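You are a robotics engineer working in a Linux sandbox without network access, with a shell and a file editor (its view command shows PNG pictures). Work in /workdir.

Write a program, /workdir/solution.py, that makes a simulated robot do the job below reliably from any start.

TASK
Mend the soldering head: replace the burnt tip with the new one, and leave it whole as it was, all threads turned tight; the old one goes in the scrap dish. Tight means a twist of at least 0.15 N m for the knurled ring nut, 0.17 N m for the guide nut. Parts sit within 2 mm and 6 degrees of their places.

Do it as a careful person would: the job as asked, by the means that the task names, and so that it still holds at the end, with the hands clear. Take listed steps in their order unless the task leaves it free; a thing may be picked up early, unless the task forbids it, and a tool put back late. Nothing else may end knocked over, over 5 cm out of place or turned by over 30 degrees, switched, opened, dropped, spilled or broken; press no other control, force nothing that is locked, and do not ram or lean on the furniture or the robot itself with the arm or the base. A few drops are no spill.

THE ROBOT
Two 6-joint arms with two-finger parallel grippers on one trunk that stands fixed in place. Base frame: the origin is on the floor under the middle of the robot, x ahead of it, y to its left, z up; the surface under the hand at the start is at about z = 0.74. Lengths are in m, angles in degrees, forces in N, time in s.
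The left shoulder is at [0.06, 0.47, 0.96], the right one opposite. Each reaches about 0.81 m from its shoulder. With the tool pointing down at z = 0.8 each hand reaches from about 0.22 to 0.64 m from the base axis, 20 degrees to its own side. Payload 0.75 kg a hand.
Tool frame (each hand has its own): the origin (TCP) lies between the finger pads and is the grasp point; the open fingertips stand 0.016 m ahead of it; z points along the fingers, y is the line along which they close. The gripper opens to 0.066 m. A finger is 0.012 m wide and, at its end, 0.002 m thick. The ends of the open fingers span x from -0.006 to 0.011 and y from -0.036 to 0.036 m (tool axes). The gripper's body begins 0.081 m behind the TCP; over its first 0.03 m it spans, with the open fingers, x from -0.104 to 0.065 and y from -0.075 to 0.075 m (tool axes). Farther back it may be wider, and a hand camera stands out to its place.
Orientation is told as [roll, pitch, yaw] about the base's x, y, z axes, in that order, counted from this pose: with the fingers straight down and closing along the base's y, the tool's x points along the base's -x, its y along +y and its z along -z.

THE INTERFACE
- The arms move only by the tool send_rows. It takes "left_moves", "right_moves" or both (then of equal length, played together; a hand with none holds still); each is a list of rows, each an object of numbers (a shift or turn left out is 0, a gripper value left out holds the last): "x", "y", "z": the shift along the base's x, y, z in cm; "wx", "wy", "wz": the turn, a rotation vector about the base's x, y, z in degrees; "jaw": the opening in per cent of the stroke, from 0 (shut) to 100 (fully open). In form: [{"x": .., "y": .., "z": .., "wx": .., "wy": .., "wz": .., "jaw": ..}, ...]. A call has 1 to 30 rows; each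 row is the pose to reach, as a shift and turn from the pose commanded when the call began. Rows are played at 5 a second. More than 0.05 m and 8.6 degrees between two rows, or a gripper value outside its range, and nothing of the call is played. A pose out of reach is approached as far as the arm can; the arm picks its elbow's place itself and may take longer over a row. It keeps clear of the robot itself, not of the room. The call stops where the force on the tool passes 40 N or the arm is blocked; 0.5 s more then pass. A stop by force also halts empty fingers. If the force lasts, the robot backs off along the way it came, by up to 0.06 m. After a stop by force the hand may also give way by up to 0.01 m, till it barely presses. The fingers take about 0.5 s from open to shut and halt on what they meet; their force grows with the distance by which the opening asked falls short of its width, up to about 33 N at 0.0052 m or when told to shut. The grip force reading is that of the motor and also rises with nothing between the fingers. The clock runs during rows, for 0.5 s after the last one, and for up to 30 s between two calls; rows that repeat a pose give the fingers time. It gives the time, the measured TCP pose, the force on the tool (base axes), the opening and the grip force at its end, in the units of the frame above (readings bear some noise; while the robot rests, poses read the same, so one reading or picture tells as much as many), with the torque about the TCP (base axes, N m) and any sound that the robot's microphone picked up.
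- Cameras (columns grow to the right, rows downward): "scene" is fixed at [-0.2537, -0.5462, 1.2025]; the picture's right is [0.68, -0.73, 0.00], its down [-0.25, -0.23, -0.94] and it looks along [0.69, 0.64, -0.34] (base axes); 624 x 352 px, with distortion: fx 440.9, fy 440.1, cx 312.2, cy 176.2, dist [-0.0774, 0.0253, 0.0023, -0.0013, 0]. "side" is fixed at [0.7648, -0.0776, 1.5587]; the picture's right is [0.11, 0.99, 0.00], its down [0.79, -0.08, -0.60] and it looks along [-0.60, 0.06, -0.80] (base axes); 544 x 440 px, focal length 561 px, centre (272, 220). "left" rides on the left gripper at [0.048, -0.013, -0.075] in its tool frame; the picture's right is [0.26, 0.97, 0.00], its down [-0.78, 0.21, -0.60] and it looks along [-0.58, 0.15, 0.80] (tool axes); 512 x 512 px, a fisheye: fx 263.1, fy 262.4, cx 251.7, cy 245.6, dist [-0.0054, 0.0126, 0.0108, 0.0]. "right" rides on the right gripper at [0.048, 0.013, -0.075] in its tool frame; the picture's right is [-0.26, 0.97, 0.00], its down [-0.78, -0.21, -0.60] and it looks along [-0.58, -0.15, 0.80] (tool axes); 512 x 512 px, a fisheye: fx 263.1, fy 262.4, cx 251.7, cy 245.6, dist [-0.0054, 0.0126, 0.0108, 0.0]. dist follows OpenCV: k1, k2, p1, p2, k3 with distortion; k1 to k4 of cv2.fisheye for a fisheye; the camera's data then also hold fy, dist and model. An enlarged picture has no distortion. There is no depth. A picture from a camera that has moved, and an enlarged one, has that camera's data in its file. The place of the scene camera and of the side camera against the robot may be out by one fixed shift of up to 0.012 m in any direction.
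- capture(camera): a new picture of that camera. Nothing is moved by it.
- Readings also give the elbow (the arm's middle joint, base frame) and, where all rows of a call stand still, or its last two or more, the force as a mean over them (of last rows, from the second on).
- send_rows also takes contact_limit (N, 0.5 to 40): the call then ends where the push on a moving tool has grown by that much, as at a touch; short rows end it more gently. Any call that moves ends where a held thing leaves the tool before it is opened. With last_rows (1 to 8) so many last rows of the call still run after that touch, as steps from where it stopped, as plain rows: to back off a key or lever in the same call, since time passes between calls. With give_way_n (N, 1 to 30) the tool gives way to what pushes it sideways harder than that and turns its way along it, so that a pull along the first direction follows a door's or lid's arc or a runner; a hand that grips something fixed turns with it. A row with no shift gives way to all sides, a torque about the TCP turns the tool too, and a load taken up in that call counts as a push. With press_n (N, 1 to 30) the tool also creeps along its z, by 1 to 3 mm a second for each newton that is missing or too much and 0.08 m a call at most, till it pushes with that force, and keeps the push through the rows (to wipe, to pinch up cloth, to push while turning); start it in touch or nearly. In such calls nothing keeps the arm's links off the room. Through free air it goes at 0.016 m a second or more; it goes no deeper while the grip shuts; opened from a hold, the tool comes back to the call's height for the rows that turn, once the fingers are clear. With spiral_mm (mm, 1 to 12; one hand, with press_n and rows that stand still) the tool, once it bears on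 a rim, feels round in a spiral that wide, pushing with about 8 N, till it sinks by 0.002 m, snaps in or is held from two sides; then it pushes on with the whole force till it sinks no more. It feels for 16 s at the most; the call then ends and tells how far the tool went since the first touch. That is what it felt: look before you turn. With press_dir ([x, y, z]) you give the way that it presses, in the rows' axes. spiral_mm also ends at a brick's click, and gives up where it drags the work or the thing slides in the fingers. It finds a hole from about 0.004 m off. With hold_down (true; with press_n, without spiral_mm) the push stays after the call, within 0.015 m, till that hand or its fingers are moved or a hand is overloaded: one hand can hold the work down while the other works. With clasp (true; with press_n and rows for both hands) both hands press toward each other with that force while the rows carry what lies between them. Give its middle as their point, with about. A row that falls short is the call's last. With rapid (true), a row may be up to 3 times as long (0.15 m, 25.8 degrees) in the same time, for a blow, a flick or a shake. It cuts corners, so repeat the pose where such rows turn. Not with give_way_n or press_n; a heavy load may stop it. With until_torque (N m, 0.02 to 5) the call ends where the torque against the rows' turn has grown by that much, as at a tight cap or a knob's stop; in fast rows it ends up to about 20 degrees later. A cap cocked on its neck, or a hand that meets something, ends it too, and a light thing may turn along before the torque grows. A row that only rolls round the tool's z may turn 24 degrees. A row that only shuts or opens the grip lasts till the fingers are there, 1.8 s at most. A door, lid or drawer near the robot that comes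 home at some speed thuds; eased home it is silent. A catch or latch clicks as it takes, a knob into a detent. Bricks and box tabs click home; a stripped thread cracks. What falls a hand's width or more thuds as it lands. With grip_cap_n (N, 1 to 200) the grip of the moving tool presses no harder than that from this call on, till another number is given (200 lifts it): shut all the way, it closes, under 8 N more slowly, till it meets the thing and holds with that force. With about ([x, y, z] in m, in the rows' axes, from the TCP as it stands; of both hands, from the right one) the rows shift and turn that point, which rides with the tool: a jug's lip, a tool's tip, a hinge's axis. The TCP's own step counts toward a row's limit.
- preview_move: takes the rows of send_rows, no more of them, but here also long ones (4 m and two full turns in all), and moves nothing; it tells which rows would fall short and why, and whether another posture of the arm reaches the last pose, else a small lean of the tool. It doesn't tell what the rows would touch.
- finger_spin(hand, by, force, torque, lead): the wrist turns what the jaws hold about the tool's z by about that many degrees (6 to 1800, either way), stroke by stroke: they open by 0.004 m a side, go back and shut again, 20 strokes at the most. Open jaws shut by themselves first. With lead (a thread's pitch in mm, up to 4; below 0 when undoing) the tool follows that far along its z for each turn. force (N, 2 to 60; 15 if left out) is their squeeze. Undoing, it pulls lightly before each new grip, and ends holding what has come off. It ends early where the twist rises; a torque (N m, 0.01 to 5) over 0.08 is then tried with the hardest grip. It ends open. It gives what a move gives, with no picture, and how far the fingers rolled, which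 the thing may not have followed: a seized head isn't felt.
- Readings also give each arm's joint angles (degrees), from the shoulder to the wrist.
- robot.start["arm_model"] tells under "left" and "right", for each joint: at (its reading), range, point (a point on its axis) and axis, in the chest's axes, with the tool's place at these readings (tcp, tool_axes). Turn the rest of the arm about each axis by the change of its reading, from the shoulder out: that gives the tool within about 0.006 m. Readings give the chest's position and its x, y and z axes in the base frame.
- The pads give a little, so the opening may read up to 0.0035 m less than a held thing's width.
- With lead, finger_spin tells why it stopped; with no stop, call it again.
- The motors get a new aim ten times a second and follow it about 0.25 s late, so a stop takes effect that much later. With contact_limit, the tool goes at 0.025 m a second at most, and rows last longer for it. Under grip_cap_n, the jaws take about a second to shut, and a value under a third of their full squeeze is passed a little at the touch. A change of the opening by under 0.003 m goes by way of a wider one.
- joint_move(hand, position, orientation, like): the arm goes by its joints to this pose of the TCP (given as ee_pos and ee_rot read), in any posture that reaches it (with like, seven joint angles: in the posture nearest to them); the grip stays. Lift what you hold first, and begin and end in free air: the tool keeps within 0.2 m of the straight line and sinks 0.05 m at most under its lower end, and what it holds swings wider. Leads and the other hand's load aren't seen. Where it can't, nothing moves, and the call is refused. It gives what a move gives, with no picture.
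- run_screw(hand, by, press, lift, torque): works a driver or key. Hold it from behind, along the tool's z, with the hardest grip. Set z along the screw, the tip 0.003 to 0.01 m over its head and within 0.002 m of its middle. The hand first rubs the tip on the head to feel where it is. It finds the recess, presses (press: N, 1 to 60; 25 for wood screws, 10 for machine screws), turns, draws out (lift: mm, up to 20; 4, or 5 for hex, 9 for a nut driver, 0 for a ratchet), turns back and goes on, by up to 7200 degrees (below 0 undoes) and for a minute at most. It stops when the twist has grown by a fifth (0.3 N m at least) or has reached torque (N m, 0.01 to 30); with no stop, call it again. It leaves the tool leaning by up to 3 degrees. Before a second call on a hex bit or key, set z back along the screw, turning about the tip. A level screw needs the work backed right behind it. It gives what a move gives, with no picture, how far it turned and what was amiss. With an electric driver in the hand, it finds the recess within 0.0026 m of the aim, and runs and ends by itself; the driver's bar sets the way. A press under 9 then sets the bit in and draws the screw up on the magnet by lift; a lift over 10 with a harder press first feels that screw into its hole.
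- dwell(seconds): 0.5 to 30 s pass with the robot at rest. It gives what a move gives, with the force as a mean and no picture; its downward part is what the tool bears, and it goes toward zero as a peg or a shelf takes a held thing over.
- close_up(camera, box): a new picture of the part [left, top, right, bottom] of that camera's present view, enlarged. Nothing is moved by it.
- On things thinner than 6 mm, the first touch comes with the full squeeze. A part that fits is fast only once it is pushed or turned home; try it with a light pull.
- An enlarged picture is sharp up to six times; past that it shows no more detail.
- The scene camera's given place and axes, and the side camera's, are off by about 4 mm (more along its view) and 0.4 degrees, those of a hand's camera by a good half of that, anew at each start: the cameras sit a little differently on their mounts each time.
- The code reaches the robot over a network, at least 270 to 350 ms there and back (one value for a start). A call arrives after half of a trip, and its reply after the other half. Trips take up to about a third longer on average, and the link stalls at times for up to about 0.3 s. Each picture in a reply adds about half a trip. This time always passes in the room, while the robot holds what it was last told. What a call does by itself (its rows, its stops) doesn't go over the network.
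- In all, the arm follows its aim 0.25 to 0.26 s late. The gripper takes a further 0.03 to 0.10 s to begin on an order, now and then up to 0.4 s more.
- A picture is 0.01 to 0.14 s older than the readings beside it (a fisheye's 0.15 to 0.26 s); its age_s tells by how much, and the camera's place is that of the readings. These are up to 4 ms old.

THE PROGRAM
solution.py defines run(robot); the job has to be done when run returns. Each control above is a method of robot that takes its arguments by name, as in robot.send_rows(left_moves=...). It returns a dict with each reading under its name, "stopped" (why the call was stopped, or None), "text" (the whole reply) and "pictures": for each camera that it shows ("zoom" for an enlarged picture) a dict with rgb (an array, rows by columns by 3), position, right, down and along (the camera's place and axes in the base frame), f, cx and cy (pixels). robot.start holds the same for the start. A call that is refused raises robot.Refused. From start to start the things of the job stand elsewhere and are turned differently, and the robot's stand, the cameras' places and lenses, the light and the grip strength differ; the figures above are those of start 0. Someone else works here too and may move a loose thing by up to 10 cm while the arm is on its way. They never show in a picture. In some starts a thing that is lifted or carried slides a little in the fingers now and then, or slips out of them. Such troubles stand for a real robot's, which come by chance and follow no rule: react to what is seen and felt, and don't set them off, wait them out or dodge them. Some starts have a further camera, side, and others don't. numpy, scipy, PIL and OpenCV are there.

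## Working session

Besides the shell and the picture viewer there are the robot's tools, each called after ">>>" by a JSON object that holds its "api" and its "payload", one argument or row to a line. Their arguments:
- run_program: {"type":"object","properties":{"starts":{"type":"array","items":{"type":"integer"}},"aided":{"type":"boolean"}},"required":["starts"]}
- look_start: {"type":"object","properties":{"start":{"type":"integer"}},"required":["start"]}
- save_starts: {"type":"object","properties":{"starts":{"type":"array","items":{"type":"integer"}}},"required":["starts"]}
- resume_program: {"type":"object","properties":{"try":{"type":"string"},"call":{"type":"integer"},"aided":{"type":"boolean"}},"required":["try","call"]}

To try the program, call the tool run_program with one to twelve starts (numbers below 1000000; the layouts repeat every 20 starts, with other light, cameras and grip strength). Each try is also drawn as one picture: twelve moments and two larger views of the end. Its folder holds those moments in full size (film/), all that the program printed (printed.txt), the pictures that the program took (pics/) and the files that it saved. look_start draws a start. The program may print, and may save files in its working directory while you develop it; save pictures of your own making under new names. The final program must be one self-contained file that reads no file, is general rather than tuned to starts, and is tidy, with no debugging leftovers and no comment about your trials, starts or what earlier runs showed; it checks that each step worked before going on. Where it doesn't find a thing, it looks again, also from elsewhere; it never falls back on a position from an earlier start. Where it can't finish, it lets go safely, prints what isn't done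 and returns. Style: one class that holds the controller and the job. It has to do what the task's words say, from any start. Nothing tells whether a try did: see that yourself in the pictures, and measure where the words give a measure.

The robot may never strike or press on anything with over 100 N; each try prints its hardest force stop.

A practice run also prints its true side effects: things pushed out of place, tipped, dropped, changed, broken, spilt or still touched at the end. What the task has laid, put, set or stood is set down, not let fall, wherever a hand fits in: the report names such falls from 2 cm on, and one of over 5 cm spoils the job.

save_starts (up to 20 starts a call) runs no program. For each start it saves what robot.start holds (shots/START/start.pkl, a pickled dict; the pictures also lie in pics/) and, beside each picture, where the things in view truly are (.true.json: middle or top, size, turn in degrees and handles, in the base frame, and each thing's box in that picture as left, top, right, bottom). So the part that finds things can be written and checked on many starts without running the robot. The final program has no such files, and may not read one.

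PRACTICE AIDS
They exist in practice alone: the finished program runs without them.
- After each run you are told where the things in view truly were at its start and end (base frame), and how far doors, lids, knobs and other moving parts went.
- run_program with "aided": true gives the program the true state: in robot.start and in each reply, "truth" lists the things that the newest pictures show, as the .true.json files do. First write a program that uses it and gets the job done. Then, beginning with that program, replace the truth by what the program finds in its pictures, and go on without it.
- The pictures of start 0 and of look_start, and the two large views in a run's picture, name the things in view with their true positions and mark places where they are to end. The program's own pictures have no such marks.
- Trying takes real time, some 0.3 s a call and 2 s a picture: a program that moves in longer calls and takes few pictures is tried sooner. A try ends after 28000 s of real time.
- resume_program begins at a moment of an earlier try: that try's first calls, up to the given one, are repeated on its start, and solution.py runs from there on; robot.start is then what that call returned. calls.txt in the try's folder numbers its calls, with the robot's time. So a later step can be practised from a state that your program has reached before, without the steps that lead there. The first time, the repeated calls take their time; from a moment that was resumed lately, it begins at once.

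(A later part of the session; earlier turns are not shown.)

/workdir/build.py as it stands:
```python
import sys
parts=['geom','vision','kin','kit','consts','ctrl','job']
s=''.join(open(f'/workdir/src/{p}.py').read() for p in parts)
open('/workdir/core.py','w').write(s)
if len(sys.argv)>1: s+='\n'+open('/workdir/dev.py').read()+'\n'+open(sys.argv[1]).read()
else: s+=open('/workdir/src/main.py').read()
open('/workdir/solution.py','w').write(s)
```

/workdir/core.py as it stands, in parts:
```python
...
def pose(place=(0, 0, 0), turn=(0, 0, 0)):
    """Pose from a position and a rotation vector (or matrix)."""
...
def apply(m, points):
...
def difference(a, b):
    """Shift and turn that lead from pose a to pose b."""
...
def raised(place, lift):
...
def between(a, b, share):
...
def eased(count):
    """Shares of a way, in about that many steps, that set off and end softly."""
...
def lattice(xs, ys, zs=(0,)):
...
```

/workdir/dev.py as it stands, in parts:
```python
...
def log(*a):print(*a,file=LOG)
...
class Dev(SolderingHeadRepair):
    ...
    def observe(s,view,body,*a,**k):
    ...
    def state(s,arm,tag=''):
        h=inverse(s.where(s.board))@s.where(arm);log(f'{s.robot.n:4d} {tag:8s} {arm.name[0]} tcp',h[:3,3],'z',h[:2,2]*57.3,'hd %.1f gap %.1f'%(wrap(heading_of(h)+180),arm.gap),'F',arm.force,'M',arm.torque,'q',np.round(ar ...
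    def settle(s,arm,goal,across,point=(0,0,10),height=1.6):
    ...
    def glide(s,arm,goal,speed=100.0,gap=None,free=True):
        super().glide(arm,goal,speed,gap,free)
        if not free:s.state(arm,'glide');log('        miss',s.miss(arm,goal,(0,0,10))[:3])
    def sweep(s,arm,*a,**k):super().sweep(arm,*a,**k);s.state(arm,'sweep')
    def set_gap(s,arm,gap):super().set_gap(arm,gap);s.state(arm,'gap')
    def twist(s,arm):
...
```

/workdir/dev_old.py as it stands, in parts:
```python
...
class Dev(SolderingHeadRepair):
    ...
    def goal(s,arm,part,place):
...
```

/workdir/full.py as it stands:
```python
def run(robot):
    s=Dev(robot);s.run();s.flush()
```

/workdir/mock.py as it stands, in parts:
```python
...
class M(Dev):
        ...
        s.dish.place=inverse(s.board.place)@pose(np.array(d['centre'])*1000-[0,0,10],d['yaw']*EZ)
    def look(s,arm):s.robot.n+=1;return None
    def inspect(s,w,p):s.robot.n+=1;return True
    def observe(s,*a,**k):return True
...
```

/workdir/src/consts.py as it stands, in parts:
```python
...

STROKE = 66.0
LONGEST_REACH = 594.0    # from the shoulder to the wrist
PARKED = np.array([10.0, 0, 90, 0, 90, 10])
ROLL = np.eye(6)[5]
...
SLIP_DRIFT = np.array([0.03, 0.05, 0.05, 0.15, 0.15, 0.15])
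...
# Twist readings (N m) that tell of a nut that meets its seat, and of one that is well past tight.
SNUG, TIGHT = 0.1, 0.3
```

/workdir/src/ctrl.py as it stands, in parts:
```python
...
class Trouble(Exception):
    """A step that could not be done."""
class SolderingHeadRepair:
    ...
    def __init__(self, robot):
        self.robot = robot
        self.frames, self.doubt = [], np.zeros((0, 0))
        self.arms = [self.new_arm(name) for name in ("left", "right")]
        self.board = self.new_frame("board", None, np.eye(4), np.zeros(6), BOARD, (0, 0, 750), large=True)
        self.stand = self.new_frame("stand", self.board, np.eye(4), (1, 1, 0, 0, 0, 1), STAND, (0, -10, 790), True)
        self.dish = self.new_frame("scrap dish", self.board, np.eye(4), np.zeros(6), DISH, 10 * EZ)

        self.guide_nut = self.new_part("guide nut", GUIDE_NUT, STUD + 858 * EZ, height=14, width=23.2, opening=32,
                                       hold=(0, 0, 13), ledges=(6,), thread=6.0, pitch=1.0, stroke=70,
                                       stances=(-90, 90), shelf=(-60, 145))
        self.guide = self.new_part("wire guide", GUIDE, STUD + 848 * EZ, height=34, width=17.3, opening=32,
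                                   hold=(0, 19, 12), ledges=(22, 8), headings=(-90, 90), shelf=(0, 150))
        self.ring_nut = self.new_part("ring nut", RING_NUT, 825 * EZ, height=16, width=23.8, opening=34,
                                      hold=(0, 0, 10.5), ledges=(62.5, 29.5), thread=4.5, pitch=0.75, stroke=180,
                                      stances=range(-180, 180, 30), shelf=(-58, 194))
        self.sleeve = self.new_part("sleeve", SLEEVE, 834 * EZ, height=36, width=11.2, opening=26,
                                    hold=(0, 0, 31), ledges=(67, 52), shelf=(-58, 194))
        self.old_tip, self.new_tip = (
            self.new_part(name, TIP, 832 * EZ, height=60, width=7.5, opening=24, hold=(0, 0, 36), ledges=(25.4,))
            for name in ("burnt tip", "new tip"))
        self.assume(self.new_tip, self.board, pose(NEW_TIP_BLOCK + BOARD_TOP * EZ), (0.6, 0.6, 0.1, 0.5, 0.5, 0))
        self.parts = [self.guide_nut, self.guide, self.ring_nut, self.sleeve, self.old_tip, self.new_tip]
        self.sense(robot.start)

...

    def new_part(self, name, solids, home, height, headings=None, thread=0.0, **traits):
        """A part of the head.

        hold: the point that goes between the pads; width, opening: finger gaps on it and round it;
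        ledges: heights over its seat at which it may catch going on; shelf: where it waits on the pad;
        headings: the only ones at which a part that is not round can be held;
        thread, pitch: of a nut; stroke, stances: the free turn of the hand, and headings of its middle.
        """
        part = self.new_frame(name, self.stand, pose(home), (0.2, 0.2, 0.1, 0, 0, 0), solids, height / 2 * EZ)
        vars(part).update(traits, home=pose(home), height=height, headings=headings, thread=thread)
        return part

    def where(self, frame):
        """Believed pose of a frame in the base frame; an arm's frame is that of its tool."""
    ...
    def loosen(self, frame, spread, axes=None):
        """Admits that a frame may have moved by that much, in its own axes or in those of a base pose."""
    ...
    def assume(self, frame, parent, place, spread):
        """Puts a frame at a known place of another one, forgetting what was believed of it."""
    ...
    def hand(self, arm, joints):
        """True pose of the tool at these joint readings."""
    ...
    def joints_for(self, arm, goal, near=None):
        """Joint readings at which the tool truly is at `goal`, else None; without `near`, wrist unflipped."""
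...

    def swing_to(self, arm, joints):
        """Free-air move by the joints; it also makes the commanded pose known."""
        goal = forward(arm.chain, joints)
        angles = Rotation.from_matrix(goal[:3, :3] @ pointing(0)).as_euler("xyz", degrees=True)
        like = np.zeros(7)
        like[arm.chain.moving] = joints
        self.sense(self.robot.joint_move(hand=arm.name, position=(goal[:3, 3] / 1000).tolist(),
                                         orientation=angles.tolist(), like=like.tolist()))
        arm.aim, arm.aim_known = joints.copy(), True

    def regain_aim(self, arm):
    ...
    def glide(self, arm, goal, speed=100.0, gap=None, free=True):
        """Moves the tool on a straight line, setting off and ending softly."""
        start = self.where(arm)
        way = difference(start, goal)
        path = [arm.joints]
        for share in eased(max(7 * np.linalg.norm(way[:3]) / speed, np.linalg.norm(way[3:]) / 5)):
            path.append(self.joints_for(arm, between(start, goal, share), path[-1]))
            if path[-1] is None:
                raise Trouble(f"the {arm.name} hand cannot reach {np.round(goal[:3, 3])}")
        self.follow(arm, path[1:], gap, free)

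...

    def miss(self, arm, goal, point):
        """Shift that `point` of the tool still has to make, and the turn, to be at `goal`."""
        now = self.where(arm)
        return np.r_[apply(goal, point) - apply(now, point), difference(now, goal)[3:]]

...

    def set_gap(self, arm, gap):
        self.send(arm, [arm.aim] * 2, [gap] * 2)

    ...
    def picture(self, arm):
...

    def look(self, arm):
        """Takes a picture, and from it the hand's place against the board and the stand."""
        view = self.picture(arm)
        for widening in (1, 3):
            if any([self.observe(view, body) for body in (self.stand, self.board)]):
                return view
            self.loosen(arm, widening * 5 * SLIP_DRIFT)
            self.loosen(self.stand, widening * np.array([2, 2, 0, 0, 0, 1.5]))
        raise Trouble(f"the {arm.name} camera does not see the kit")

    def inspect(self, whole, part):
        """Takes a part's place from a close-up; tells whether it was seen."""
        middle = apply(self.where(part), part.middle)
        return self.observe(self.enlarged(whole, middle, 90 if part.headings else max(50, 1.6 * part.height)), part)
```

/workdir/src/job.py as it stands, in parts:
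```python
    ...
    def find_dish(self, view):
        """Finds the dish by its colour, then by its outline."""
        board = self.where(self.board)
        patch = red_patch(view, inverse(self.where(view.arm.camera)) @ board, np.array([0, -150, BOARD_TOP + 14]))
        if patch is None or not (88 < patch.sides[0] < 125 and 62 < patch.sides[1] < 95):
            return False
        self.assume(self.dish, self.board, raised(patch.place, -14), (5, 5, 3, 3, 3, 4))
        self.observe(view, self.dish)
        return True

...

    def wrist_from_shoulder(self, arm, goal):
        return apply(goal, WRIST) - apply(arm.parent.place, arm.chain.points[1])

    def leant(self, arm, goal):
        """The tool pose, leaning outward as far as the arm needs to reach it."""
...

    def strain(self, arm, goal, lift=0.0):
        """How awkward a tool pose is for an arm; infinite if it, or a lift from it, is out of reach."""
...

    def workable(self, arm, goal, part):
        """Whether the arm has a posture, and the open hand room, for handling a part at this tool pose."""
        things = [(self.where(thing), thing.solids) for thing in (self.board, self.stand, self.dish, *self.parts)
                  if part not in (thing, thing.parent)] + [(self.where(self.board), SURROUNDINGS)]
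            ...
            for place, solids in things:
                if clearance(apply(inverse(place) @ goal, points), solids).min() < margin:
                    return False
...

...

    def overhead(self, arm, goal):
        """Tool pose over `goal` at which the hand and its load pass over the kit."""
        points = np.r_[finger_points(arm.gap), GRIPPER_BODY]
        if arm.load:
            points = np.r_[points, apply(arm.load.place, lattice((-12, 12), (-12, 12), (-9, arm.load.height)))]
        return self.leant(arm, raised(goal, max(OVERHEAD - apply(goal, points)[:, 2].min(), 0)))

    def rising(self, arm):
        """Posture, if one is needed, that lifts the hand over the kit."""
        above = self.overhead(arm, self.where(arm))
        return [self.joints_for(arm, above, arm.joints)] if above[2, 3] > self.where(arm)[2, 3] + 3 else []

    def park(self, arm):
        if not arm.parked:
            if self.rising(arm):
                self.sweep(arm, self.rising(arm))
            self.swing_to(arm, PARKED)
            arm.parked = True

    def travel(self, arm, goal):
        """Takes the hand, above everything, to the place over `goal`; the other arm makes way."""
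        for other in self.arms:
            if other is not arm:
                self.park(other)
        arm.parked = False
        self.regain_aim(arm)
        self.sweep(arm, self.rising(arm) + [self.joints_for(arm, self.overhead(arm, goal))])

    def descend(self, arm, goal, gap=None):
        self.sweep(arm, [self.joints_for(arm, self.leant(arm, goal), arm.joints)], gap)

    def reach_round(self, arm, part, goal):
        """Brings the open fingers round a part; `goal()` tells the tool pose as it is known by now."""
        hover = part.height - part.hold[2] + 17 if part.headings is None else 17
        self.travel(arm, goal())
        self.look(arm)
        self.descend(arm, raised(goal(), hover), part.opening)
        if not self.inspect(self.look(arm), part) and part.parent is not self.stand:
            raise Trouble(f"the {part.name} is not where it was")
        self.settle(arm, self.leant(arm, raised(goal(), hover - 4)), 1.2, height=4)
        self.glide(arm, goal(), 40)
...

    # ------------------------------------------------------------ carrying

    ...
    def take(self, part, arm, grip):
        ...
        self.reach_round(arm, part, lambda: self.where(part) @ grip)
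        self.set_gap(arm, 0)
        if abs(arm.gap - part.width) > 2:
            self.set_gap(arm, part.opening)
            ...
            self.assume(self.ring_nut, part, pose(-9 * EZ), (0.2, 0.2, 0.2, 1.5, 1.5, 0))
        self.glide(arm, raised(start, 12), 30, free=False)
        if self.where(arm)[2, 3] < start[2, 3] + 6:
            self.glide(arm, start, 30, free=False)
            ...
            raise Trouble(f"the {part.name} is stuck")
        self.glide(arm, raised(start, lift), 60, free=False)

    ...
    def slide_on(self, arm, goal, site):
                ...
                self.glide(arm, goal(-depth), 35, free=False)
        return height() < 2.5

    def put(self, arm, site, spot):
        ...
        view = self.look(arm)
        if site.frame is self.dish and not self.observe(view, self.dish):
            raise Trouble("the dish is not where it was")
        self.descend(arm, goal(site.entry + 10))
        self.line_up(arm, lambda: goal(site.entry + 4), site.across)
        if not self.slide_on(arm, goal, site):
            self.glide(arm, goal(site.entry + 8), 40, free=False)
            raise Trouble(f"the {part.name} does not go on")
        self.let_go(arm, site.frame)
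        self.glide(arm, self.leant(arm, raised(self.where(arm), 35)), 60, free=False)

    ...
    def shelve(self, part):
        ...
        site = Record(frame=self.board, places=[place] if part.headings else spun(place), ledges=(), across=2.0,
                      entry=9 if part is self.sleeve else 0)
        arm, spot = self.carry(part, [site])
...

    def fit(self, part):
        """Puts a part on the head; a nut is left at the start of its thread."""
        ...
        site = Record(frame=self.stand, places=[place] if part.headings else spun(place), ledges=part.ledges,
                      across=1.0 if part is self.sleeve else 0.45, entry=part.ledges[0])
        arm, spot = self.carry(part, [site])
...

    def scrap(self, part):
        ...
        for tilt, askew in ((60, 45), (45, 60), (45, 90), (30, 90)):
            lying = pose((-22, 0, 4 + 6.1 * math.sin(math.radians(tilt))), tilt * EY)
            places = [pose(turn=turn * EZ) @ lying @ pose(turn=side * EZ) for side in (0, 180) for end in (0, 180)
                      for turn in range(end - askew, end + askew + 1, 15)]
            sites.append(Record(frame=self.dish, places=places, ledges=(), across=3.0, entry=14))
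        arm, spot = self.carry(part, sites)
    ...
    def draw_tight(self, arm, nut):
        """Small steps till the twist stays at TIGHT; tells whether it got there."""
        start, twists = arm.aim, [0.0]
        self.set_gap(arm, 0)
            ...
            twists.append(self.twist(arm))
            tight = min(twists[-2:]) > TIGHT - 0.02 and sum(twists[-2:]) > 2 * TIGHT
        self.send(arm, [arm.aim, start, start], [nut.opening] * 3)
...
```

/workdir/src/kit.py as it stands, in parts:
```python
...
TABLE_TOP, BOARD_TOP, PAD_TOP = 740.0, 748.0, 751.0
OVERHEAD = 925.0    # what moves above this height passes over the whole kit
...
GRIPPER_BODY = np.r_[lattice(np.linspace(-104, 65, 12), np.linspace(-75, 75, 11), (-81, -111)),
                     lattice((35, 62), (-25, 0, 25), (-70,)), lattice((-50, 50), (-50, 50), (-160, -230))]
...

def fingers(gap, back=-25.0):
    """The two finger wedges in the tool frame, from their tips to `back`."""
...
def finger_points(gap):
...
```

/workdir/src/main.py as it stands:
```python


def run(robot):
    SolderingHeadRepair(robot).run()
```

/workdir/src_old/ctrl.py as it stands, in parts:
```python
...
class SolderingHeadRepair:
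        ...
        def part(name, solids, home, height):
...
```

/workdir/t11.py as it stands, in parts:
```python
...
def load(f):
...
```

```bash
cd /workdir && python - <<'E'
import re
def sub(s,a,b,n=1):
    assert s.count(a)>=1,a
    assert n!=1 or s.count(a)==1,(s.count(a),a)
    return s.replace(a,b)
s=open('src/ctrl.py').read()
s=sub(s,'''        """Moves the tool on a straight line, setting off and ending softly."""''','''        """Moves the tool on a straight line, leaning it where the arm would fall short."""''')
s=sub(s,"self.joints_for(arm, between(start, goal, share), path[-1])","self.joints_for(arm, self.leant(arm, between(start, goal, share)), path[-1])")
a=s.index("    def sweep(");b=s.index("    def miss(")
s=s[:a]+'''    def sweep(self, arm, goal):
        """Moves through free air to a tool pose, with each joint turning evenly."""
        start, joints = arm.joints, self.joints_for(arm, self.leant(arm, goal))
        if joints is None:
            raise Trouble(f"the {arm.name} arm has no posture for {np.round(goal[:3, 3])}")
        way = difference(self.where(arm), self.hand(arm, joints))
        count = max(np.linalg.norm(way[:3]) / 27, np.linalg.norm(way[3:]) / 5, np.abs(joints - start).max() / 7)
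        self.follow(arm, [start + share * (joints - start) for share in eased(count)])

'''+s[b:]
s=sub(s,'''    def set_gap(self, arm, gap):
        self.send(arm, [arm.aim] * 2, [gap] * 2)''','''    def set_gap(self, arm, gap, squeeze=HARDEST_GRIP):
        self.send(arm, [arm.aim] * 2, [gap] * 2, grip_cap_n=squeeze)''')
s=sub(s,"headings=None, thread=0.0, **traits):","headings=None, thread=0.0, squeeze=HARDEST_GRIP, **traits):")
s=sub(s,"headings=headings, thread=thread)","headings=headings, thread=thread,\n                          squeeze=squeeze)")
s=sub(s,"ledges=(67, 52), shelf=(-58, 194))","ledges=(67, 52), shelf=(-58, 194), squeeze=11)")
a=s.index("    def look(");b=s.index("    def inspect(")
s=s[:a]+'''    def look(self, arm):
        """Takes a picture, and from it the hand's place against as much of the kit as is in view."""
        view = self.picture(arm)
        for widening in (1, 3):
            shown = {body.name: (self.observe(view, body), view.fit.points) for body in (self.stand, self.board)}
            if not any(points > 180 and not seen for seen, points in shown.values()):
                return view
            if not shown["board"][0]:
                self.loosen(arm, widening * 5 * SLIP_DRIFT)
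            self.loosen(self.stand, widening * np.array([2, 2, 0, 0, 0, 1.5]))
        if not any(seen for seen, _ in shown.values()):
            raise Trouble(f"the {arm.name} camera does not see the kit")
        return view

'''+s[b:]
# move reach helpers to the controller
j=open('src/job.py').read()
a=j.index("    def wrist_from_shoulder");b=j.index("    def strain(")
helpers=j[a:b];j=j[:a]+j[b:]
s=sub(s,"    def swing_to(",helpers+"    def swing_to(")
open('src/ctrl.py','w').write(s)
s=j
s=sub(s,'''        self.assume(self.dish, self.board, raised(patch.place, -14), (5, 5, 3, 3, 3, 4))
''','''        level = raised(patch.place, ground(patch.place[:3, 3], 15) - patch.place[2, 3])
        self.assume(self.dish, self.board, level, (5, 5, 0.3, 0.3, 0.3, 4))
''')
s=sub(s,'''    def workable(self, arm, goal, part):
        """Whether the arm has a posture, and the open hand room, for handling a part at this tool pose."""''','''    def workable(self, arm, goal, part):
        """Whether the arm has a posture, and the open hand room, for handling a part at this tool pose."""
        slack = 3 if arm.load else 0''')
s=sub(s,"solids).min() < margin:","solids).min() < margin - slack:")
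a=s.index("    def overhead(");b=s.index("    # ------------------------------------------------------------ carrying")
s=s[:a]+'''    def overhead(self, arm, goal):
        """Tool pose over `goal` at which the hand and its load pass over the kit."""
        points = np.r_[finger_points(arm.gap), GRIPPER_BODY]
        if arm.load:
            points = np.r_[points, apply(arm.load.place, lattice((-12, 12), (-12, 12), (-9, arm.load.height)))]
        return raised(goal, max(OVERHEAD - apply(goal, points)[:, 2].min(), 0))

    def rise(self, arm):
        self.regain_aim(arm)
        above = self.overhead(arm, self.where(arm))
        if above[2, 3] > self.where(arm)[2, 3] + 6:
            self.glide(arm, above, 130)

    def park(self, arm):
        if not arm.parked:
            self.rise(arm)
            self.swing_to(arm, PARKED)
            arm.parked = True

    def travel(self, arm, goal):
        """Takes the hand, above everything, to the place over `goal`; the other arm makes way."""
        for other in self.arms:
            if other is not arm:
                self.park(other)
        arm.parked = False
        self.rise(arm)
        self.sweep(arm, self.overhead(arm, goal))

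    def reach_round(self, arm, part, goal):
        """Brings the open fingers round a part; `goal()` tells the tool pose as it is known by now."""
        hover = part.height - part.hold[2] + 17
        self.travel(arm, goal())
        self.look(arm)
        self.glide(arm, raised(goal(), hover), 130, part.opening)
        if not self.inspect(self.look(arm), part):
            raise Trouble(f"the {part.name} is not where it was")
        self.settle(arm, self.leant(arm, raised(goal(), hover - 3)), 1.5, height=5)
        self.glide(arm, goal(), 40)
        self.settle(arm, goal(), 0.6)

'''+s[b:]
s=sub(s,'''        self.set_gap(arm, 0)
        if abs(arm.gap - part.width) > 2:''','''        self.set_gap(arm, 0, part.squeeze)
        if abs(arm.gap - part.width) > 2:''')
s=sub(s,'''        self.glide(arm, raised(start, 12), 30, free=False)
        if self.where(arm)[2, 3] < start[2, 3] + 6:''','''        self.glide(arm, raised(start, 12), 30)
        if arm.force[2] < -7:''')
s=sub(s,"self.glide(arm, raised(start, lift), 60, free=False)","self.glide(arm, raised(start, lift), 60)")
s=sub(s,"return height() < 2.5","return height() < site.play")
s=sub(s,'''        if site.frame is self.dish and not self.observe(view, self.dish):
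            raise Trouble("the dish is not where it was")
        self.descend(arm, goal(site.entry + 10))''','''        if site.frame is self.dish and not self.observe(view, self.dish) and view.fit.points > 30:
            raise Trouble("the dish is not where it was")
        self.glide(arm, goal(site.entry + 10), 130)''')
s=sub(s,"self.glide(arm, self.leant(arm, raised(self.where(arm), 35)), 60, free=False)","self.glide(arm, raised(self.where(arm), 35), 60)")
s=sub(s,"self.glide(arm, goal(site.entry + 8), 40, free=False)","self.glide(arm, goal(site.entry + 8), 40)")
s=sub(s,"entry=9 if part is self.sleeve else 0)","entry=9 if part is self.sleeve else 0, play=5)")
s=sub(s,"entry=part.ledges[0])","entry=part.ledges[0], play=2.5)")
s=sub(s,"across=3.0, entry=14))","across=3.0, entry=16, play=9))")
s=sub(s,"(-22, 0, 4 + 6.1 * math.sin","(-22, 0, 2 + 6.1 * math.sin")
s=sub(s,'''        start, twists = arm.aim, [0.0]''','''        start, twists = arm.aim, [0.0]''')
s=sub(s,"tight = min(twists[-2:]) > TIGHT - 0.02 and sum(twists[-2:]) > 2 * TIGHT","tight = np.mean(sorted(twists)[-2:]) > TIGHT")
open('src/job.py','w').write(s)
s=open('src/consts.py').read()
s=sub(s,"STROKE = 66.0\n","STROKE = 66.0\nHARDEST_GRIP = 200\n").replace("SNUG, TIGHT = 0.1, 0.3","SNUG, TIGHT = 0.1, 0.29")
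open('src/consts.py','w').write(s)
s=open('src/kit.py').read()
s=sub(s,"def fingers(",'''def ground(point, overhang=0.0):
    """Height of what a thing at this place of the board's frame rests on."""
    x, y = point[:2]
    if -90 < x < 34 and 110 < y < 220:
        return PAD_TOP
    return BOARD_TOP if max(abs(x) - 110, abs(y + 20) - 260) < overhang else TABLE_TOP


def fingers(''')
open('src/kit.py','w').write(s)
s=open('dev.py').read()
s=sub(s,"def set_gap(s,arm,gap):super().set_gap(arm,gap);","def set_gap(s,arm,*a):super().set_gap(arm,*a);")
s=sub(s,"'q',np.round(arm.joints))","'q',np.round(arm.joints),'g',s.robot.last.get(arm.name+'_gripper_force'))")
s=sub(s,'''        if not free:s.state(arm,'glide');log('        miss',s.miss(arm,goal,(0,0,10))[:3])''','''        if not free or speed!=30 or goal[2,3]>z+8:s.state(arm,'glide');log('        miss',s.miss(arm,s.leant(arm,goal),(0,0,10))[:3])
    def follow(s,arm,path,gap=None,free=True):
        s.fol=(free,path[-1].copy(),arm.lags.copy())
        try:super().follow(arm,path,gap,free)
        finally:s.fol=None
    def send(s,arm,aims,gaps=None,**o):
        q,a=arm.joints.copy(),arm.aim.copy()
        try:return super().send(arm,aims,gaps,**o)
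        finally:
            if getattr(s,'fol',None):
                with open('lag.pkl','ab') as f:pickle.dump(dict(n=s.robot.n,arm=arm.name,q0=q,a0=a,aims=np.array(aims),q=arm.joints,fol=s.fol,load=arm.load and arm.load.name,F=arm.force),f)''')
s=sub(s,"        super().glide(arm,goal,speed,gap,free)","        z=s.where(arm)[2,3];super().glide(arm,goal,speed,gap,free)")
open('dev.py','w').write(s)
s=open('mock.py').read()
s=s.replace("def look(s,arm):s.robot.n+=1;return None","def look(s,arm):s.robot.n+=1;return None")
open('mock.py','w').write(s)
E
grep -n "descend\|rising" src/*.py; (OMP_NUM_THREADS=1 timeout 550 python mock.py "[0,1,3,4]" > /tmp/m1.txt 2>&1 &) ; sleep 2; OMP_NUM_THREADS=1 timeout 550 python mock.py "[6,7,8,11]"; sleep 3; cat /tmp/m1.txt
```

```text
L 6 [0.4, 0.19] [0.355, 0.005, 0.758] -90.0
  scrap the burnt tip                    calls  21 clear 1.6 stand@140 [('left', 25)] [ 61.  40. 131.  48. 111.  60.] 1s
  fit the new tip                        calls  23 clear 1.5 stand@171 [('left', 6)] [ 61.  61. 101.  35.  85.  48.] 1s
The head is whole again with its new tip.
  calls 349 t 650
L 7 [0.4, 0.19] [0.434, -0.064, 0.758] 10.0
  scrap the burnt tip                    calls  21 clear 1.9 stand@139 [('left', 15)] [ 61.  51. 131.  60. 101.  77.] 0s
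  fit the new tip                        calls  23 clear 1.6 stand@171 [('left', 6)] [61. 61. 99. 52. 85. 69.] 1s
The head is whole again with its new tip.
  calls 349 t 650
L 8 [0.35, 0.14] [0.4, -0.138, 0.758] 88.0
  scrap the burnt tip                    calls  21 clear 2.0 stand@139 [('left', 15)] [ 65.  58. 136.  37. 100.  47.] 1s
  fit the new tip                        calls  23 clear 1.5 stand@171 [('left', 10)] [ 65.  60. 103.  32.  82.  42.] 1s
The head is whole again with its new tip.
  calls 348 t 647
L 11 [0.45, 0.09] [0.405, -0.095, 0.758] -90.0
  scrap the burnt tip                    calls  21 clear 1.7 stand@139 [('left', 25)] [ 62.  54. 111.  26.  86.  95.] 1s
  fit the new tip                        calls  24 clear 1.7 stand@172 [('right', 35)] [62. 52. 91. 18. 90. 29.] 1s
The head is whole again with its new tip.
  calls 351 t 661
L 0 [0.35, 0.04] [0.375, -0.234, 0.758] 52.0
  scrap the burnt tip                    calls  22 clear 1.7 stand@141 [('right', 20)] [ 60.  46. 123.  28. 103.  44.] 1s
  fit the new tip                        calls  23 clear 1.6 stand@173 [('right', 6)] [ 60.  51.  93.  27. 100.  43.] 1s
The head is whole again with its new tip.
  calls 349 t 659
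L 1 [0.4, 0.04] [0.435, -0.218, 0.758] 25.0
  scrap the burnt tip                    calls  22 clear 1.6 stand@141 [('right', 35)] [ 55.  51. 114.  13. 110.  32.] 1s
  fit the new tip                        calls  23 clear 1.5 stand@173 [('right', 15)] [ 56.  49.  92.  13. 106.  31.] 0s
The head is whole again with its new tip.
  calls 349 t 658
L 3 [0.35, 0.24] [0.409, -0.041, 0.758] 127.0
  scrap the burnt tip                    calls  21 clear 1.7 stand@139 [('left', 35)] [ 56.  49. 143.   3. 114.   6.] 0s
  fit the new tip                        calls  23 clear 1.6 stand@171 [('left', 0)] [ 56.  48. 111.   2.  95.   7.] 0s
The head is whole again with its new tip.
  calls 349 t 651
L 4 [0.4, 0.09] [0.456, -0.182, 0.758] 94.0
  scrap the burnt tip                    calls  22 clear 1.6 stand@140 [('right', 35)] [ 58.  54. 121.  20. 107.  52.] 1s
  fit the new tip                        calls  23 clear 1.6 stand@172 [('right', 25)] [ 59.  52.  92.  19. 103.  51.] 1s
The head is whole again with its new tip.
  calls 350 t 656
```

```bash
cd /workdir && python build.py full.py
```

```text
(no output)
```

>>> {"api": "run_program", "payload": {
  "starts": [0,6,21,22,23,25,27,28,30,31,35,38],
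  "aided": true
}}

```text
start 0: the program ran to its end; ended at 983 s after 477 calls; force stops 0; side effects: none; picture: runs/031_start0/film.png
truly, at the start (base frame, m): new tip middle [0.4, -0.14, 0.778], turned -90.0 degrees; tip sleeve middle [0.35, 0.04, 0.852], turned -90.0 degrees; wire guide middle [0.35, -0.002, 0.878], turned -90.0 degrees; knurled ring nut middle [0.35, 0.04, 0.833], turned -90.0 degrees; guide nut middle [0.35, -0.03, 0.865], turned -90.0 degrees; burnt tip middle [0.35, 0.04, 0.862], turned -90.0 degrees; scrap dish top [0.375, -0.234, 0.752], turned 52.0 degrees; scrap dish middle [0.375, -0.234, 0.758], turned 52.0 degrees; service stand middle [0.35, 0.04, 0.809], turned -90.0 degrees; brown kit board middle [0.35, 0.02, 0.751], turned -90.0 degrees; soldering head leaflet middle [0.589, 0.003, 0.873], turned -92.0 degrees
truly, at the end (base frame, m): new tip middle [0.348, 0.039, 0.862], turned -46.0 degrees; tip sleeve middle [0.348, 0.039, 0.852], turned -92.0 degrees; wire guide middle [0.348, -0.003, 0.878], turned -90.0 degrees; knurled ring nut middle [0.348, 0.039, 0.833], turned 115.0 degrees; guide nut middle [0.348, -0.031, 0.865], turned -48.0 degrees; burnt tip middle [0.379, -0.239, 0.757], turned -170.0 degrees; scrap dish top [0.375, -0.234, 0.752], turned 52.0 degrees; scrap dish middle [0.375, -0.234, 0.758], turned 52.0 degrees
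The head is whole again with its new tip.

start 6: the program ran to its end; ended at 915 s after 419 calls; force stops 0; side effects: none; picture: runs/031_start6/film.png
truly, at the start (base frame, m): new tip middle [0.45, 0.01, 0.778], turned -90.0 degrees; tip sleeve middle [0.4, 0.19, 0.852], turned -90.0 degrees; wire guide middle [0.4, 0.148, 0.878], turned -90.0 degrees; knurled ring nut middle [0.4, 0.19, 0.833], turned -90.0 degrees; guide nut middle [0.4, 0.12, 0.865], turned -90.0 degrees; burnt tip middle [0.4, 0.19, 0.862], turned -90.0 degrees; scrap dish top [0.355, 0.005, 0.752], turned -90.0 degrees; service stand middle [0.4, 0.19, 0.809], turned -90.0 degrees; scrap dish middle [0.355, 0.005, 0.758], turned -90.0 degrees; brown kit board middle [0.4, 0.17, 0.751], turned -90.0 degrees; soldering head leaflet middle [0.667, 0.091, 0.873], turned -85.0 degrees
truly, at the end (base frame, m): new tip middle [0.397, 0.187, 0.862], turned -87.0 degrees; tip sleeve middle [0.397, 0.187, 0.852], turned -85.0 degrees; wire guide middle [0.399, 0.144, 0.878], turned -88.0 degrees; knurled ring nut middle [0.397, 0.187, 0.833], turned 130.0 degrees; guide nut middle [0.399, 0.117, 0.865], turned 48.0 degrees; burnt tip middle [0.347, -0.004, 0.757], turned -51.0 degrees; scrap dish top [0.355, 0.005, 0.752], turned -90.0 degrees; service stand middle [0.397, 0.187, 0.809], turned -88.0 degrees; brown kit board middle [0.4, 0.17, 0.751], turned -90.0 degrees
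The head is whole again with its new tip.

start 21: the program ran to its end; ended at 754 s after 358 calls; force stops 0; side effects: head nut is still touched; picture: runs/031_start21/film.png
truly, at the start (base frame, m): new tip middle [0.45, -0.14, 0.778], turned -90.0 degrees; tip sleeve middle [0.4, 0.04, 0.852], turned -90.0 degrees; wire guide middle [0.4, -0.002, 0.878], turned -90.0 degrees; knurled ring nut middle [0.4, 0.04, 0.833], turned -90.0 degrees; guide nut middle [0.4, -0.03, 0.865], turned -90.0 degrees; burnt tip middle [0.4, 0.04, 0.862], turned -90.0 degrees; scrap dish top [0.435, -0.218, 0.752], turned 25.0 degrees; service stand middle [0.4, 0.04, 0.809], turned -90.0 degrees; brown kit board middle [0.4, 0.02, 0.751], turned -90.0 degrees; scrap dish middle [0.435, -0.218, 0.758], turned 25.0 degrees; soldering head leaflet middle [0.687, -0.016, 0.873], turned -81.0 degrees
truly, at the end (base frame, m): new tip middle [0.399, 0.042, 0.862], turned -74.0 degrees; tip sleeve middle [0.399, 0.041, 0.852], turned -88.0 degrees; wire guide middle [0.399, -0.001, 0.878], turned -90.0 degrees; knurled ring nut middle [0.399, 0.042, 0.833], turned 133.0 degrees; guide nut middle [0.344, 0.181, 0.781], turned 65.0 degrees; burnt tip middle [0.431, -0.213, 0.757], turned 75.0 degrees; scrap dish top [0.435, -0.218, 0.752], turned 25.0 degrees; service stand middle [0.399, 0.042, 0.809], turned -89.0 degrees; brown kit board middle [0.4, 0.02, 0.751], turned -90.0 degrees; scrap dish middle [0.435, -0.218, 0.758], turned 25.0 degrees; soldering head leaflet middle [0.687, -0.016, 0.873], turned -81.0 degrees
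fit the guide nut: the guide nut cannot be put down as it is held
fit the guide nut: the guide nut cannot be put down as it is held
fit the guide nut: the guide nut cannot be put down as it is held
Not done: fit the guide nut; tighten the guide nut

start 22: the program ran to its end; ended at 931 s after 419 calls; force stops 0; side effects: none; picture: runs/031_start22/film.png
truly, at the start (base frame, m): new tip middle [0.4, -0.09, 0.778], turned -90.0 degrees; tip sleeve middle [0.35, 0.09, 0.852], turned -90.0 degrees; wire guide middle [0.35, 0.048, 0.878], turned -90.0 degrees; knurled ring nut middle [0.35, 0.09, 0.833], turned -90.0 degrees; guide nut middle [0.35, 0.02, 0.865], turned -90.0 degrees; burnt tip middle [0.35, 0.09, 0.862], turned -90.0 degrees; scrap dish top [0.33, -0.123, 0.752], turned 86.0 degrees; scrap dish middle [0.33, -0.123, 0.758], turned 86.0 degrees; service stand middle [0.35, 0.09, 0.809], turned -90.0 degrees; brown kit board middle [0.35, 0.07, 0.751], turned -90.0 degrees; soldering head leaflet middle [0.613, -0.011, 0.873], turned -93.0 degrees
truly, at the end (base frame, m): new tip middle [0.345, 0.089, 0.862], turned -74.0 degrees; tip sleeve middle [0.345, 0.089, 0.852], turned -94.0 degrees; wire guide middle [0.345, 0.047, 0.878], turned -91.0 degrees; knurled ring nut middle [0.345, 0.089, 0.833], turned 122.0 degrees; guide nut middle [0.345, 0.019, 0.865], turned 25.0 degrees; burnt tip middle [0.325, -0.117, 0.757], turned 47.0 degrees; scrap dish top [0.33, -0.123, 0.752], turned 87.0 degrees; scrap dish middle [0.33, -0.123, 0.758], turned 87.0 degrees; service stand middle [0.345, 0.089, 0.809], turned -90.0 degrees
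The head is whole again with its new tip.

start 23: the program ran to its end; ended at 412 s after 177 calls; force stops 0; side effects: none; picture: runs/031_start23/film.png
truly, at the start (base frame, m): new tip middle [0.4, 0.06, 0.778], turned -90.0 degrees; tip sleeve middle [0.35, 0.24, 0.852], turned -90.0 degrees; wire guide middle [0.35, 0.198, 0.878], turned -90.0 degrees; knurled ring nut middle [0.35, 0.24, 0.833], turned -90.0 degrees; guide nut middle [0.35, 0.17, 0.865], turned -90.0 degrees; burnt tip middle [0.35, 0.24, 0.862], turned -90.0 degrees; scrap dish top [0.409, -0.041, 0.752], turned 127.0 degrees; scrap dish middle [0.409, -0.041, 0.758], turned 127.0 degrees; service stand middle [0.35, 0.24, 0.809], turned -90.0 degrees; brown kit board middle [0.35, 0.22, 0.751], turned -90.0 degrees; soldering head leaflet middle [0.636, 0.157, 0.873], turned -99.0 degrees
truly, at the end (base frame, m): new tip middle [0.4, 0.06, 0.778], turned -90.0 degrees; tip sleeve middle [0.293, 0.434, 0.771], turned -57.0 degrees; wire guide middle [0.353, 0.417, 0.781], turned -90.0 degrees; knurled ring nut middle [0.293, 0.433, 0.759], turned 158.0 degrees; guide nut middle [0.293, 0.384, 0.758], turned 79.0 degrees; burnt tip middle [0.293, 0.433, 0.781], turned -58.0 degrees; scrap dish top [0.409, -0.041, 0.752], turned 127.0 degrees; service stand middle [0.348, 0.236, 0.809], turned -86.0 degrees; brown kit board middle [0.35, 0.22, 0.751], turned -90.0 degrees; soldering head leaflet middle [0.636, 0.157, 0.873], turned -99.0 degrees; scrap dish middle [0.409, -0.042, 0.758], turned 127.0 degrees
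scrap the burnt tip: the fingers did not close on the burnt tip
scrap the burnt tip: the fingers did not close on the burnt tip
scrap the burnt tip: the fingers did not close on the burnt tip
Not done: scrap the burnt tip; fit the new tip; fit the sleeve and the ring nut; tighten the ring nut; fit the wire guide; fit the guide nut; tighten the guide nut

start 25: the program ran to its end; ended at 396 s after 171 calls; force stops 0; side effects: none; picture: runs/031_start25/film.png
truly, at the start (base frame, m): new tip middle [0.45, -0.09, 0.778], turned -90.0 degrees; tip sleeve middle [0.4, 0.09, 0.852], turned -90.0 degrees; wire guide middle [0.4, 0.048, 0.878], turned -90.0 degrees; knurled ring nut middle [0.4, 0.09, 0.833], turned -90.0 degrees; guide nut middle [0.4, 0.02, 0.865], turned -90.0 degrees; burnt tip middle [0.4, 0.09, 0.862], turned -90.0 degrees; scrap dish top [0.371, -0.079, 0.752], turned 75.0 degrees; scrap dish middle [0.371, -0.079, 0.758], turned 75.0 degrees; service stand middle [0.4, 0.09, 0.809], turned -90.0 degrees; brown kit board middle [0.4, 0.07, 0.751], turned -90.0 degrees
truly, at the end (base frame, m): new tip middle [0.45, -0.09, 0.778], turned -90.0 degrees; tip sleeve middle [0.398, 0.089, 0.852], turned -78.0 degrees; wire guide middle [0.4, 0.267, 0.781], turned -90.0 degrees; knurled ring nut middle [0.398, 0.089, 0.837], turned 127.0 degrees; guide nut middle [0.341, 0.234, 0.758], turned 66.0 degrees; burnt tip middle [0.398, 0.089, 0.862], turned -90.0 degrees; scrap dish top [0.371, -0.079, 0.752], turned 75.0 degrees; service stand middle [0.398, 0.089, 0.809], turned -90.0 degrees; brown kit board middle [0.4, 0.07, 0.751], turned -90.0 degrees; scrap dish middle [0.371, -0.079, 0.758], turned 75.0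 degrees; soldering head leaflet middle [0.667, 0.134, 0.873], turned -92.0 degrees
take off the sleeve and the ring nut: the sleeve left the fingers
take off the sleeve and the ring nut: the sleeve is not where it was
take off the sleeve and the ring nut: the sleeve is not where it was
Not done: take off the sleeve and the ring nut; scrap the burnt tip; fit the new tip; fit the sleeve and the ring nut; tighten the ring nut; fit the wire guide; fit the guide nut; tighten the guide nut

start 27: the program ran to its end; ended at 234 s after 97 calls; force stops 0; side effects: none; picture: runs/031_start27/film.png
truly, at the start (base frame, m): new tip middle [0.45, 0.01, 0.778], turned -90.0 degrees; tip sleeve middle [0.4, 0.19, 0.852], turned -90.0 degrees; wire guide middle [0.4, 0.148, 0.878], turned -90.0 degrees; knurled ring nut middle [0.4, 0.19, 0.833], turned -90.0 degrees; guide nut middle [0.4, 0.12, 0.865], turned -90.0 degrees; burnt tip middle [0.4, 0.19, 0.862], turned -90.0 degrees; scrap dish top [0.434, -0.064, 0.752], turned 9.0 degrees; scrap dish middle [0.434, -0.064, 0.758], turned 9.0 degrees; service stand middle [0.4, 0.19, 0.809], turned -90.0 degrees; brown kit board middle [0.4, 0.17, 0.751], turned -90.0 degrees; soldering head leaflet middle [0.679, 0.164, 0.873], turned -103.0 degrees
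truly, at the end (base frame, m): new tip middle [0.45, 0.01, 0.778], turned -90.0 degrees; tip sleeve middle [0.399, 0.188, 0.852], turned -90.0 degrees; wire guide middle [0.401, 0.371, 0.781], turned -90.0 degrees; knurled ring nut middle [0.398, 0.189, 0.833], turned -90.0 degrees; guide nut middle [0.341, 0.335, 0.758], turned 71.0 degrees; burnt tip middle [0.398, 0.188, 0.862], turned -90.0 degrees; scrap dish top [0.434, -0.064, 0.752], turned 10.0 degrees; service stand middle [0.398, 0.189, 0.809], turned -90.0 degrees; brown kit board middle [0.4, 0.17, 0.751], turned -90.0 degrees; soldering head leaflet middle [0.679, 0.164, 0.873], turned -103.0 degrees; scrap dish middle [0.434, -0.064, 0.758], turned 10.0 degrees
take off the wire guide: the wire guide left the fingers
take off the wire guide: the wire guide is not where it was
take off the wire guide: the wire guide is not where it was
Not done: take off the wire guide; unscrew the ring nut; take off the sleeve and the ring nut; scrap the burnt tip; fit the new tip; fit the sleeve and the ring nut; tighten the ring nut; fit the wire guide; fit the guide nut; tighten the guide nut

start 28: the program ran to its end; ended at 522 s after 255 calls; force stops 0; side effects: none; picture: runs/031_start28/film.png
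truly, at the start (base frame, m): new tip middle [0.4, -0.04, 0.778], turned -90.0 degrees; tip sleeve middle [0.35, 0.14, 0.852], turned -90.0 degrees; wire guide middle [0.35, 0.098, 0.878], turned -90.0 degrees; knurled ring nut middle [0.35, 0.14, 0.833], turned -90.0 degrees; guide nut middle [0.35, 0.07, 0.865], turned -90.0 degrees; burnt tip middle [0.35, 0.14, 0.862], turned -90.0 degrees; scrap dish top [0.4, -0.138, 0.752], turned 88.0 degrees; scrap dish middle [0.4, -0.138, 0.758], turned 88.0 degrees; service stand middle [0.35, 0.14, 0.809], turned -90.0 degrees; brown kit board middle [0.35, 0.12, 0.751], turned -90.0 degrees; soldering head leaflet middle [0.6, 0.072, 0.873], turned -86.0 degrees
truly, at the end (base frame, m): new tip middle [0.348, 0.139, 0.862], turned -76.0 degrees; tip sleeve middle [0.293, 0.332, 0.769], turned -68.0 degrees; wire guide middle [0.35, 0.317, 0.781], turned -90.0 degrees; knurled ring nut middle [0.293, 0.333, 0.759], turned 131.0 degrees; guide nut middle [0.292, 0.283, 0.758], turned 61.0 degrees; burnt tip middle [0.396, -0.135, 0.757], turned -142.0 degrees; scrap dish top [0.4, -0.138, 0.752], turned 88.0 degrees; service stand middle [0.348, 0.139, 0.809], turned -90.0 degrees; brown kit board middle [0.35, 0.12, 0.751], turned -90.0 degrees; soldering head leaflet middle [0.6, 0.072, 0.873], turned -86.0 degrees; scrap dish middle [0.4, -0.138, 0.758], turned 88.0 degrees
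fit the sleeve and the ring nut: the sleeve left the fingers
fit the sleeve and the ring nut: the sleeve is not where it was
fit the sleeve and the ring nut: the sleeve is not where it was
Not done: fit the sleeve and the ring nut; tighten the ring nut; fit the wire guide; fit the guide nut; tighten the guide nut

start 30: the program ran to its end; ended at 936 s after 443 calls; force stops 0; side effects: none; picture: runs/031_start30/film.png
truly, at the start (base frame, m): new tip middle [0.4, -0.09, 0.778], turned -90.0 degrees; tip sleeve middle [0.35, 0.09, 0.852], turned -90.0 degrees; wire guide middle [0.35, 0.048, 0.878], turned -90.0 degrees; knurled ring nut middle [0.35, 0.09, 0.833], turned -90.0 degrees; guide nut middle [0.35, 0.02, 0.865], turned -90.0 degrees; burnt tip middle [0.35, 0.09, 0.862], turned -90.0 degrees; scrap dish top [0.332, -0.062, 0.752], turned -96.0 degrees; scrap dish middle [0.332, -0.062, 0.758], turned -96.0 degrees; service stand middle [0.35, 0.09, 0.809], turned -90.0 degrees; brown kit board middle [0.35, 0.07, 0.751], turned -90.0 degrees; soldering head leaflet middle [0.604, 0.17, 0.873], turned -89.0 degrees
truly, at the end (base frame, m): new tip middle [0.345, 0.088, 0.862], turned -74.0 degrees; tip sleeve middle [0.345, 0.088, 0.852], turned -94.0 degrees; wire guide middle [0.346, 0.045, 0.878], turned -90.0 degrees; knurled ring nut middle [0.346, 0.088, 0.833], turned 105.0 degrees; guide nut middle [0.346, 0.018, 0.865], turned -23.0 degrees; burnt tip middle [0.335, -0.063, 0.757], turned -136.0 degrees; scrap dish top [0.332, -0.062, 0.752], turned -96.0 degrees; soldering head leaflet middle [0.604, 0.17, 0.873], turned -89.0 degrees; service stand middle [0.346, 0.088, 0.809], turned -89.0 degrees
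The head is whole again with its new tip.

start 31: the program ran to its end; ended at 959 s after 458 calls; force stops 0; side effects: none; picture: runs/031_start31/film.png
truly, at the start (base frame, m): new tip middle [0.5, -0.09, 0.778], turned -90.0 degrees; tip sleeve middle [0.45, 0.09, 0.852], turned -90.0 degrees; wire guide middle [0.45, 0.048, 0.878], turned -90.0 degrees; knurled ring nut middle [0.45, 0.09, 0.833], turned -90.0 degrees; guide nut middle [0.45, 0.02, 0.865], turned -90.0 degrees; burnt tip middle [0.45, 0.09, 0.862], turned -90.0 degrees; scrap dish top [0.405, -0.095, 0.752], turned -90.0 degrees; scrap dish middle [0.405, -0.095, 0.758], turned -90.0 degrees; service stand middle [0.45, 0.09, 0.809], turned -90.0 degrees; brown kit board middle [0.45, 0.07, 0.751], turned -90.0 degrees
truly, at the end (base frame, m): new tip middle [0.447, 0.088, 0.862], turned -77.0 degrees; tip sleeve middle [0.448, 0.088, 0.852], turned -88.0 degrees; wire guide middle [0.446, 0.046, 0.878], turned -91.0 degrees; knurled ring nut middle [0.447, 0.088, 0.833], turned 134.0 degrees; guide nut middle [0.446, 0.018, 0.865], turned 141.0 degrees; burnt tip middle [0.4, -0.09, 0.757], turned 51.0 degrees; scrap dish top [0.405, -0.095, 0.752], turned -90.0 degrees; service stand middle [0.447, 0.088, 0.809], turned -91.0 degrees; scrap dish middle [0.405, -0.095, 0.758], turned -90.0 degrees
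The head is whole again with its new tip.

start 35: the program ran to its end; ended at 899 s after 407 calls; force stops 0; side effects: none; picture: runs/031_start35/film.png
truly, at the start (base frame, m): new tip middle [0.45, 0.01, 0.778], turned -90.0 degrees; tip sleeve middle [0.4, 0.19, 0.852], turned -90.0 degrees; wire guide middle [0.4, 0.148, 0.878], turned -90.0 degrees; knurled ring nut middle [0.4, 0.19, 0.833], turned -90.0 degrees; guide nut middle [0.4, 0.12, 0.865], turned -90.0 degrees; burnt tip middle [0.4, 0.19, 0.862], turned -90.0 degrees; scrap dish top [0.367, 0.006, 0.752], turned 28.0 degrees; scrap dish middle [0.367, 0.006, 0.758], turned 28.0 degrees; service stand middle [0.4, 0.19, 0.809], turned -90.0 degrees; brown kit board middle [0.4, 0.17, 0.751], turned -90.0 degrees; soldering head leaflet middle [0.689, 0.165, 0.873], turned -94.0 degrees
truly, at the end (base frame, m): new tip middle [0.398, 0.188, 0.862], turned -76.0 degrees; tip sleeve middle [0.397, 0.188, 0.852], turned -89.0 degrees; wire guide middle [0.397, 0.146, 0.878], turned -90.0 degrees; knurled ring nut middle [0.398, 0.188, 0.833], turned 123.0 degrees; guide nut middle [0.398, 0.118, 0.865], turned 29.0 degrees; burnt tip middle [0.356, 0.005, 0.757], turned -109.0 degrees; scrap dish top [0.367, 0.006, 0.752], turned 28.0 degrees; service stand middle [0.398, 0.188, 0.809], turned -90.0 degrees; brown kit board middle [0.4, 0.17, 0.751], turned -90.0 degrees; soldering head leaflet middle [0.689, 0.165, 0.873], turned -94.0 degrees
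The head is whole again with its new tip.

start 38: the program ran to its end; ended at 859 s after 404 calls; force stops 0; side effects: none; picture: runs/031_start38/film.png
truly, at the start (base frame, m): new tip middle [0.4, -0.04, 0.778], turned -90.0 degrees; tip sleeve middle [0.35, 0.14, 0.852], turned -90.0 degrees; wire guide middle [0.35, 0.098, 0.878], turned -90.0 degrees; knurled ring nut middle [0.35, 0.14, 0.833], turned -90.0 degrees; guide nut middle [0.35, 0.07, 0.865], turned -90.0 degrees; burnt tip middle [0.35, 0.14, 0.862], turned -90.0 degrees; scrap dish top [0.368, -0.134, 0.752], turned 68.0 degrees; service stand middle [0.35, 0.14, 0.809], turned -90.0 degrees; brown kit board middle [0.35, 0.12, 0.751], turned -90.0 degrees; scrap dish middle [0.368, -0.134, 0.758], turned 68.0 degrees; soldering head leaflet middle [0.646, 0.043, 0.873], turned -107.0 degrees
truly, at the end (base frame, m): new tip middle [0.346, 0.138, 0.862], turned -77.0 degrees; tip sleeve middle [0.346, 0.138, 0.852], turned -87.0 degrees; wire guide middle [0.345, 0.096, 0.878], turned -92.0 degrees; knurled ring nut middle [0.346, 0.138, 0.833], turned 99.0 degrees; guide nut middle [0.345, 0.068, 0.865], turned 55.0 degrees; burnt tip middle [0.364, -0.128, 0.757], turned -161.0 degrees; scrap dish top [0.368, -0.134, 0.752], turned 68.0 degrees; service stand middle [0.346, 0.138, 0.809], turned -91.0 degrees; scrap dish middle [0.368, -0.134, 0.758], turned 68.0 degrees; brown kit board middle [0.35, 0.12, 0.751], turned -90.0 degrees
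The head is whole again with its new tip.
```

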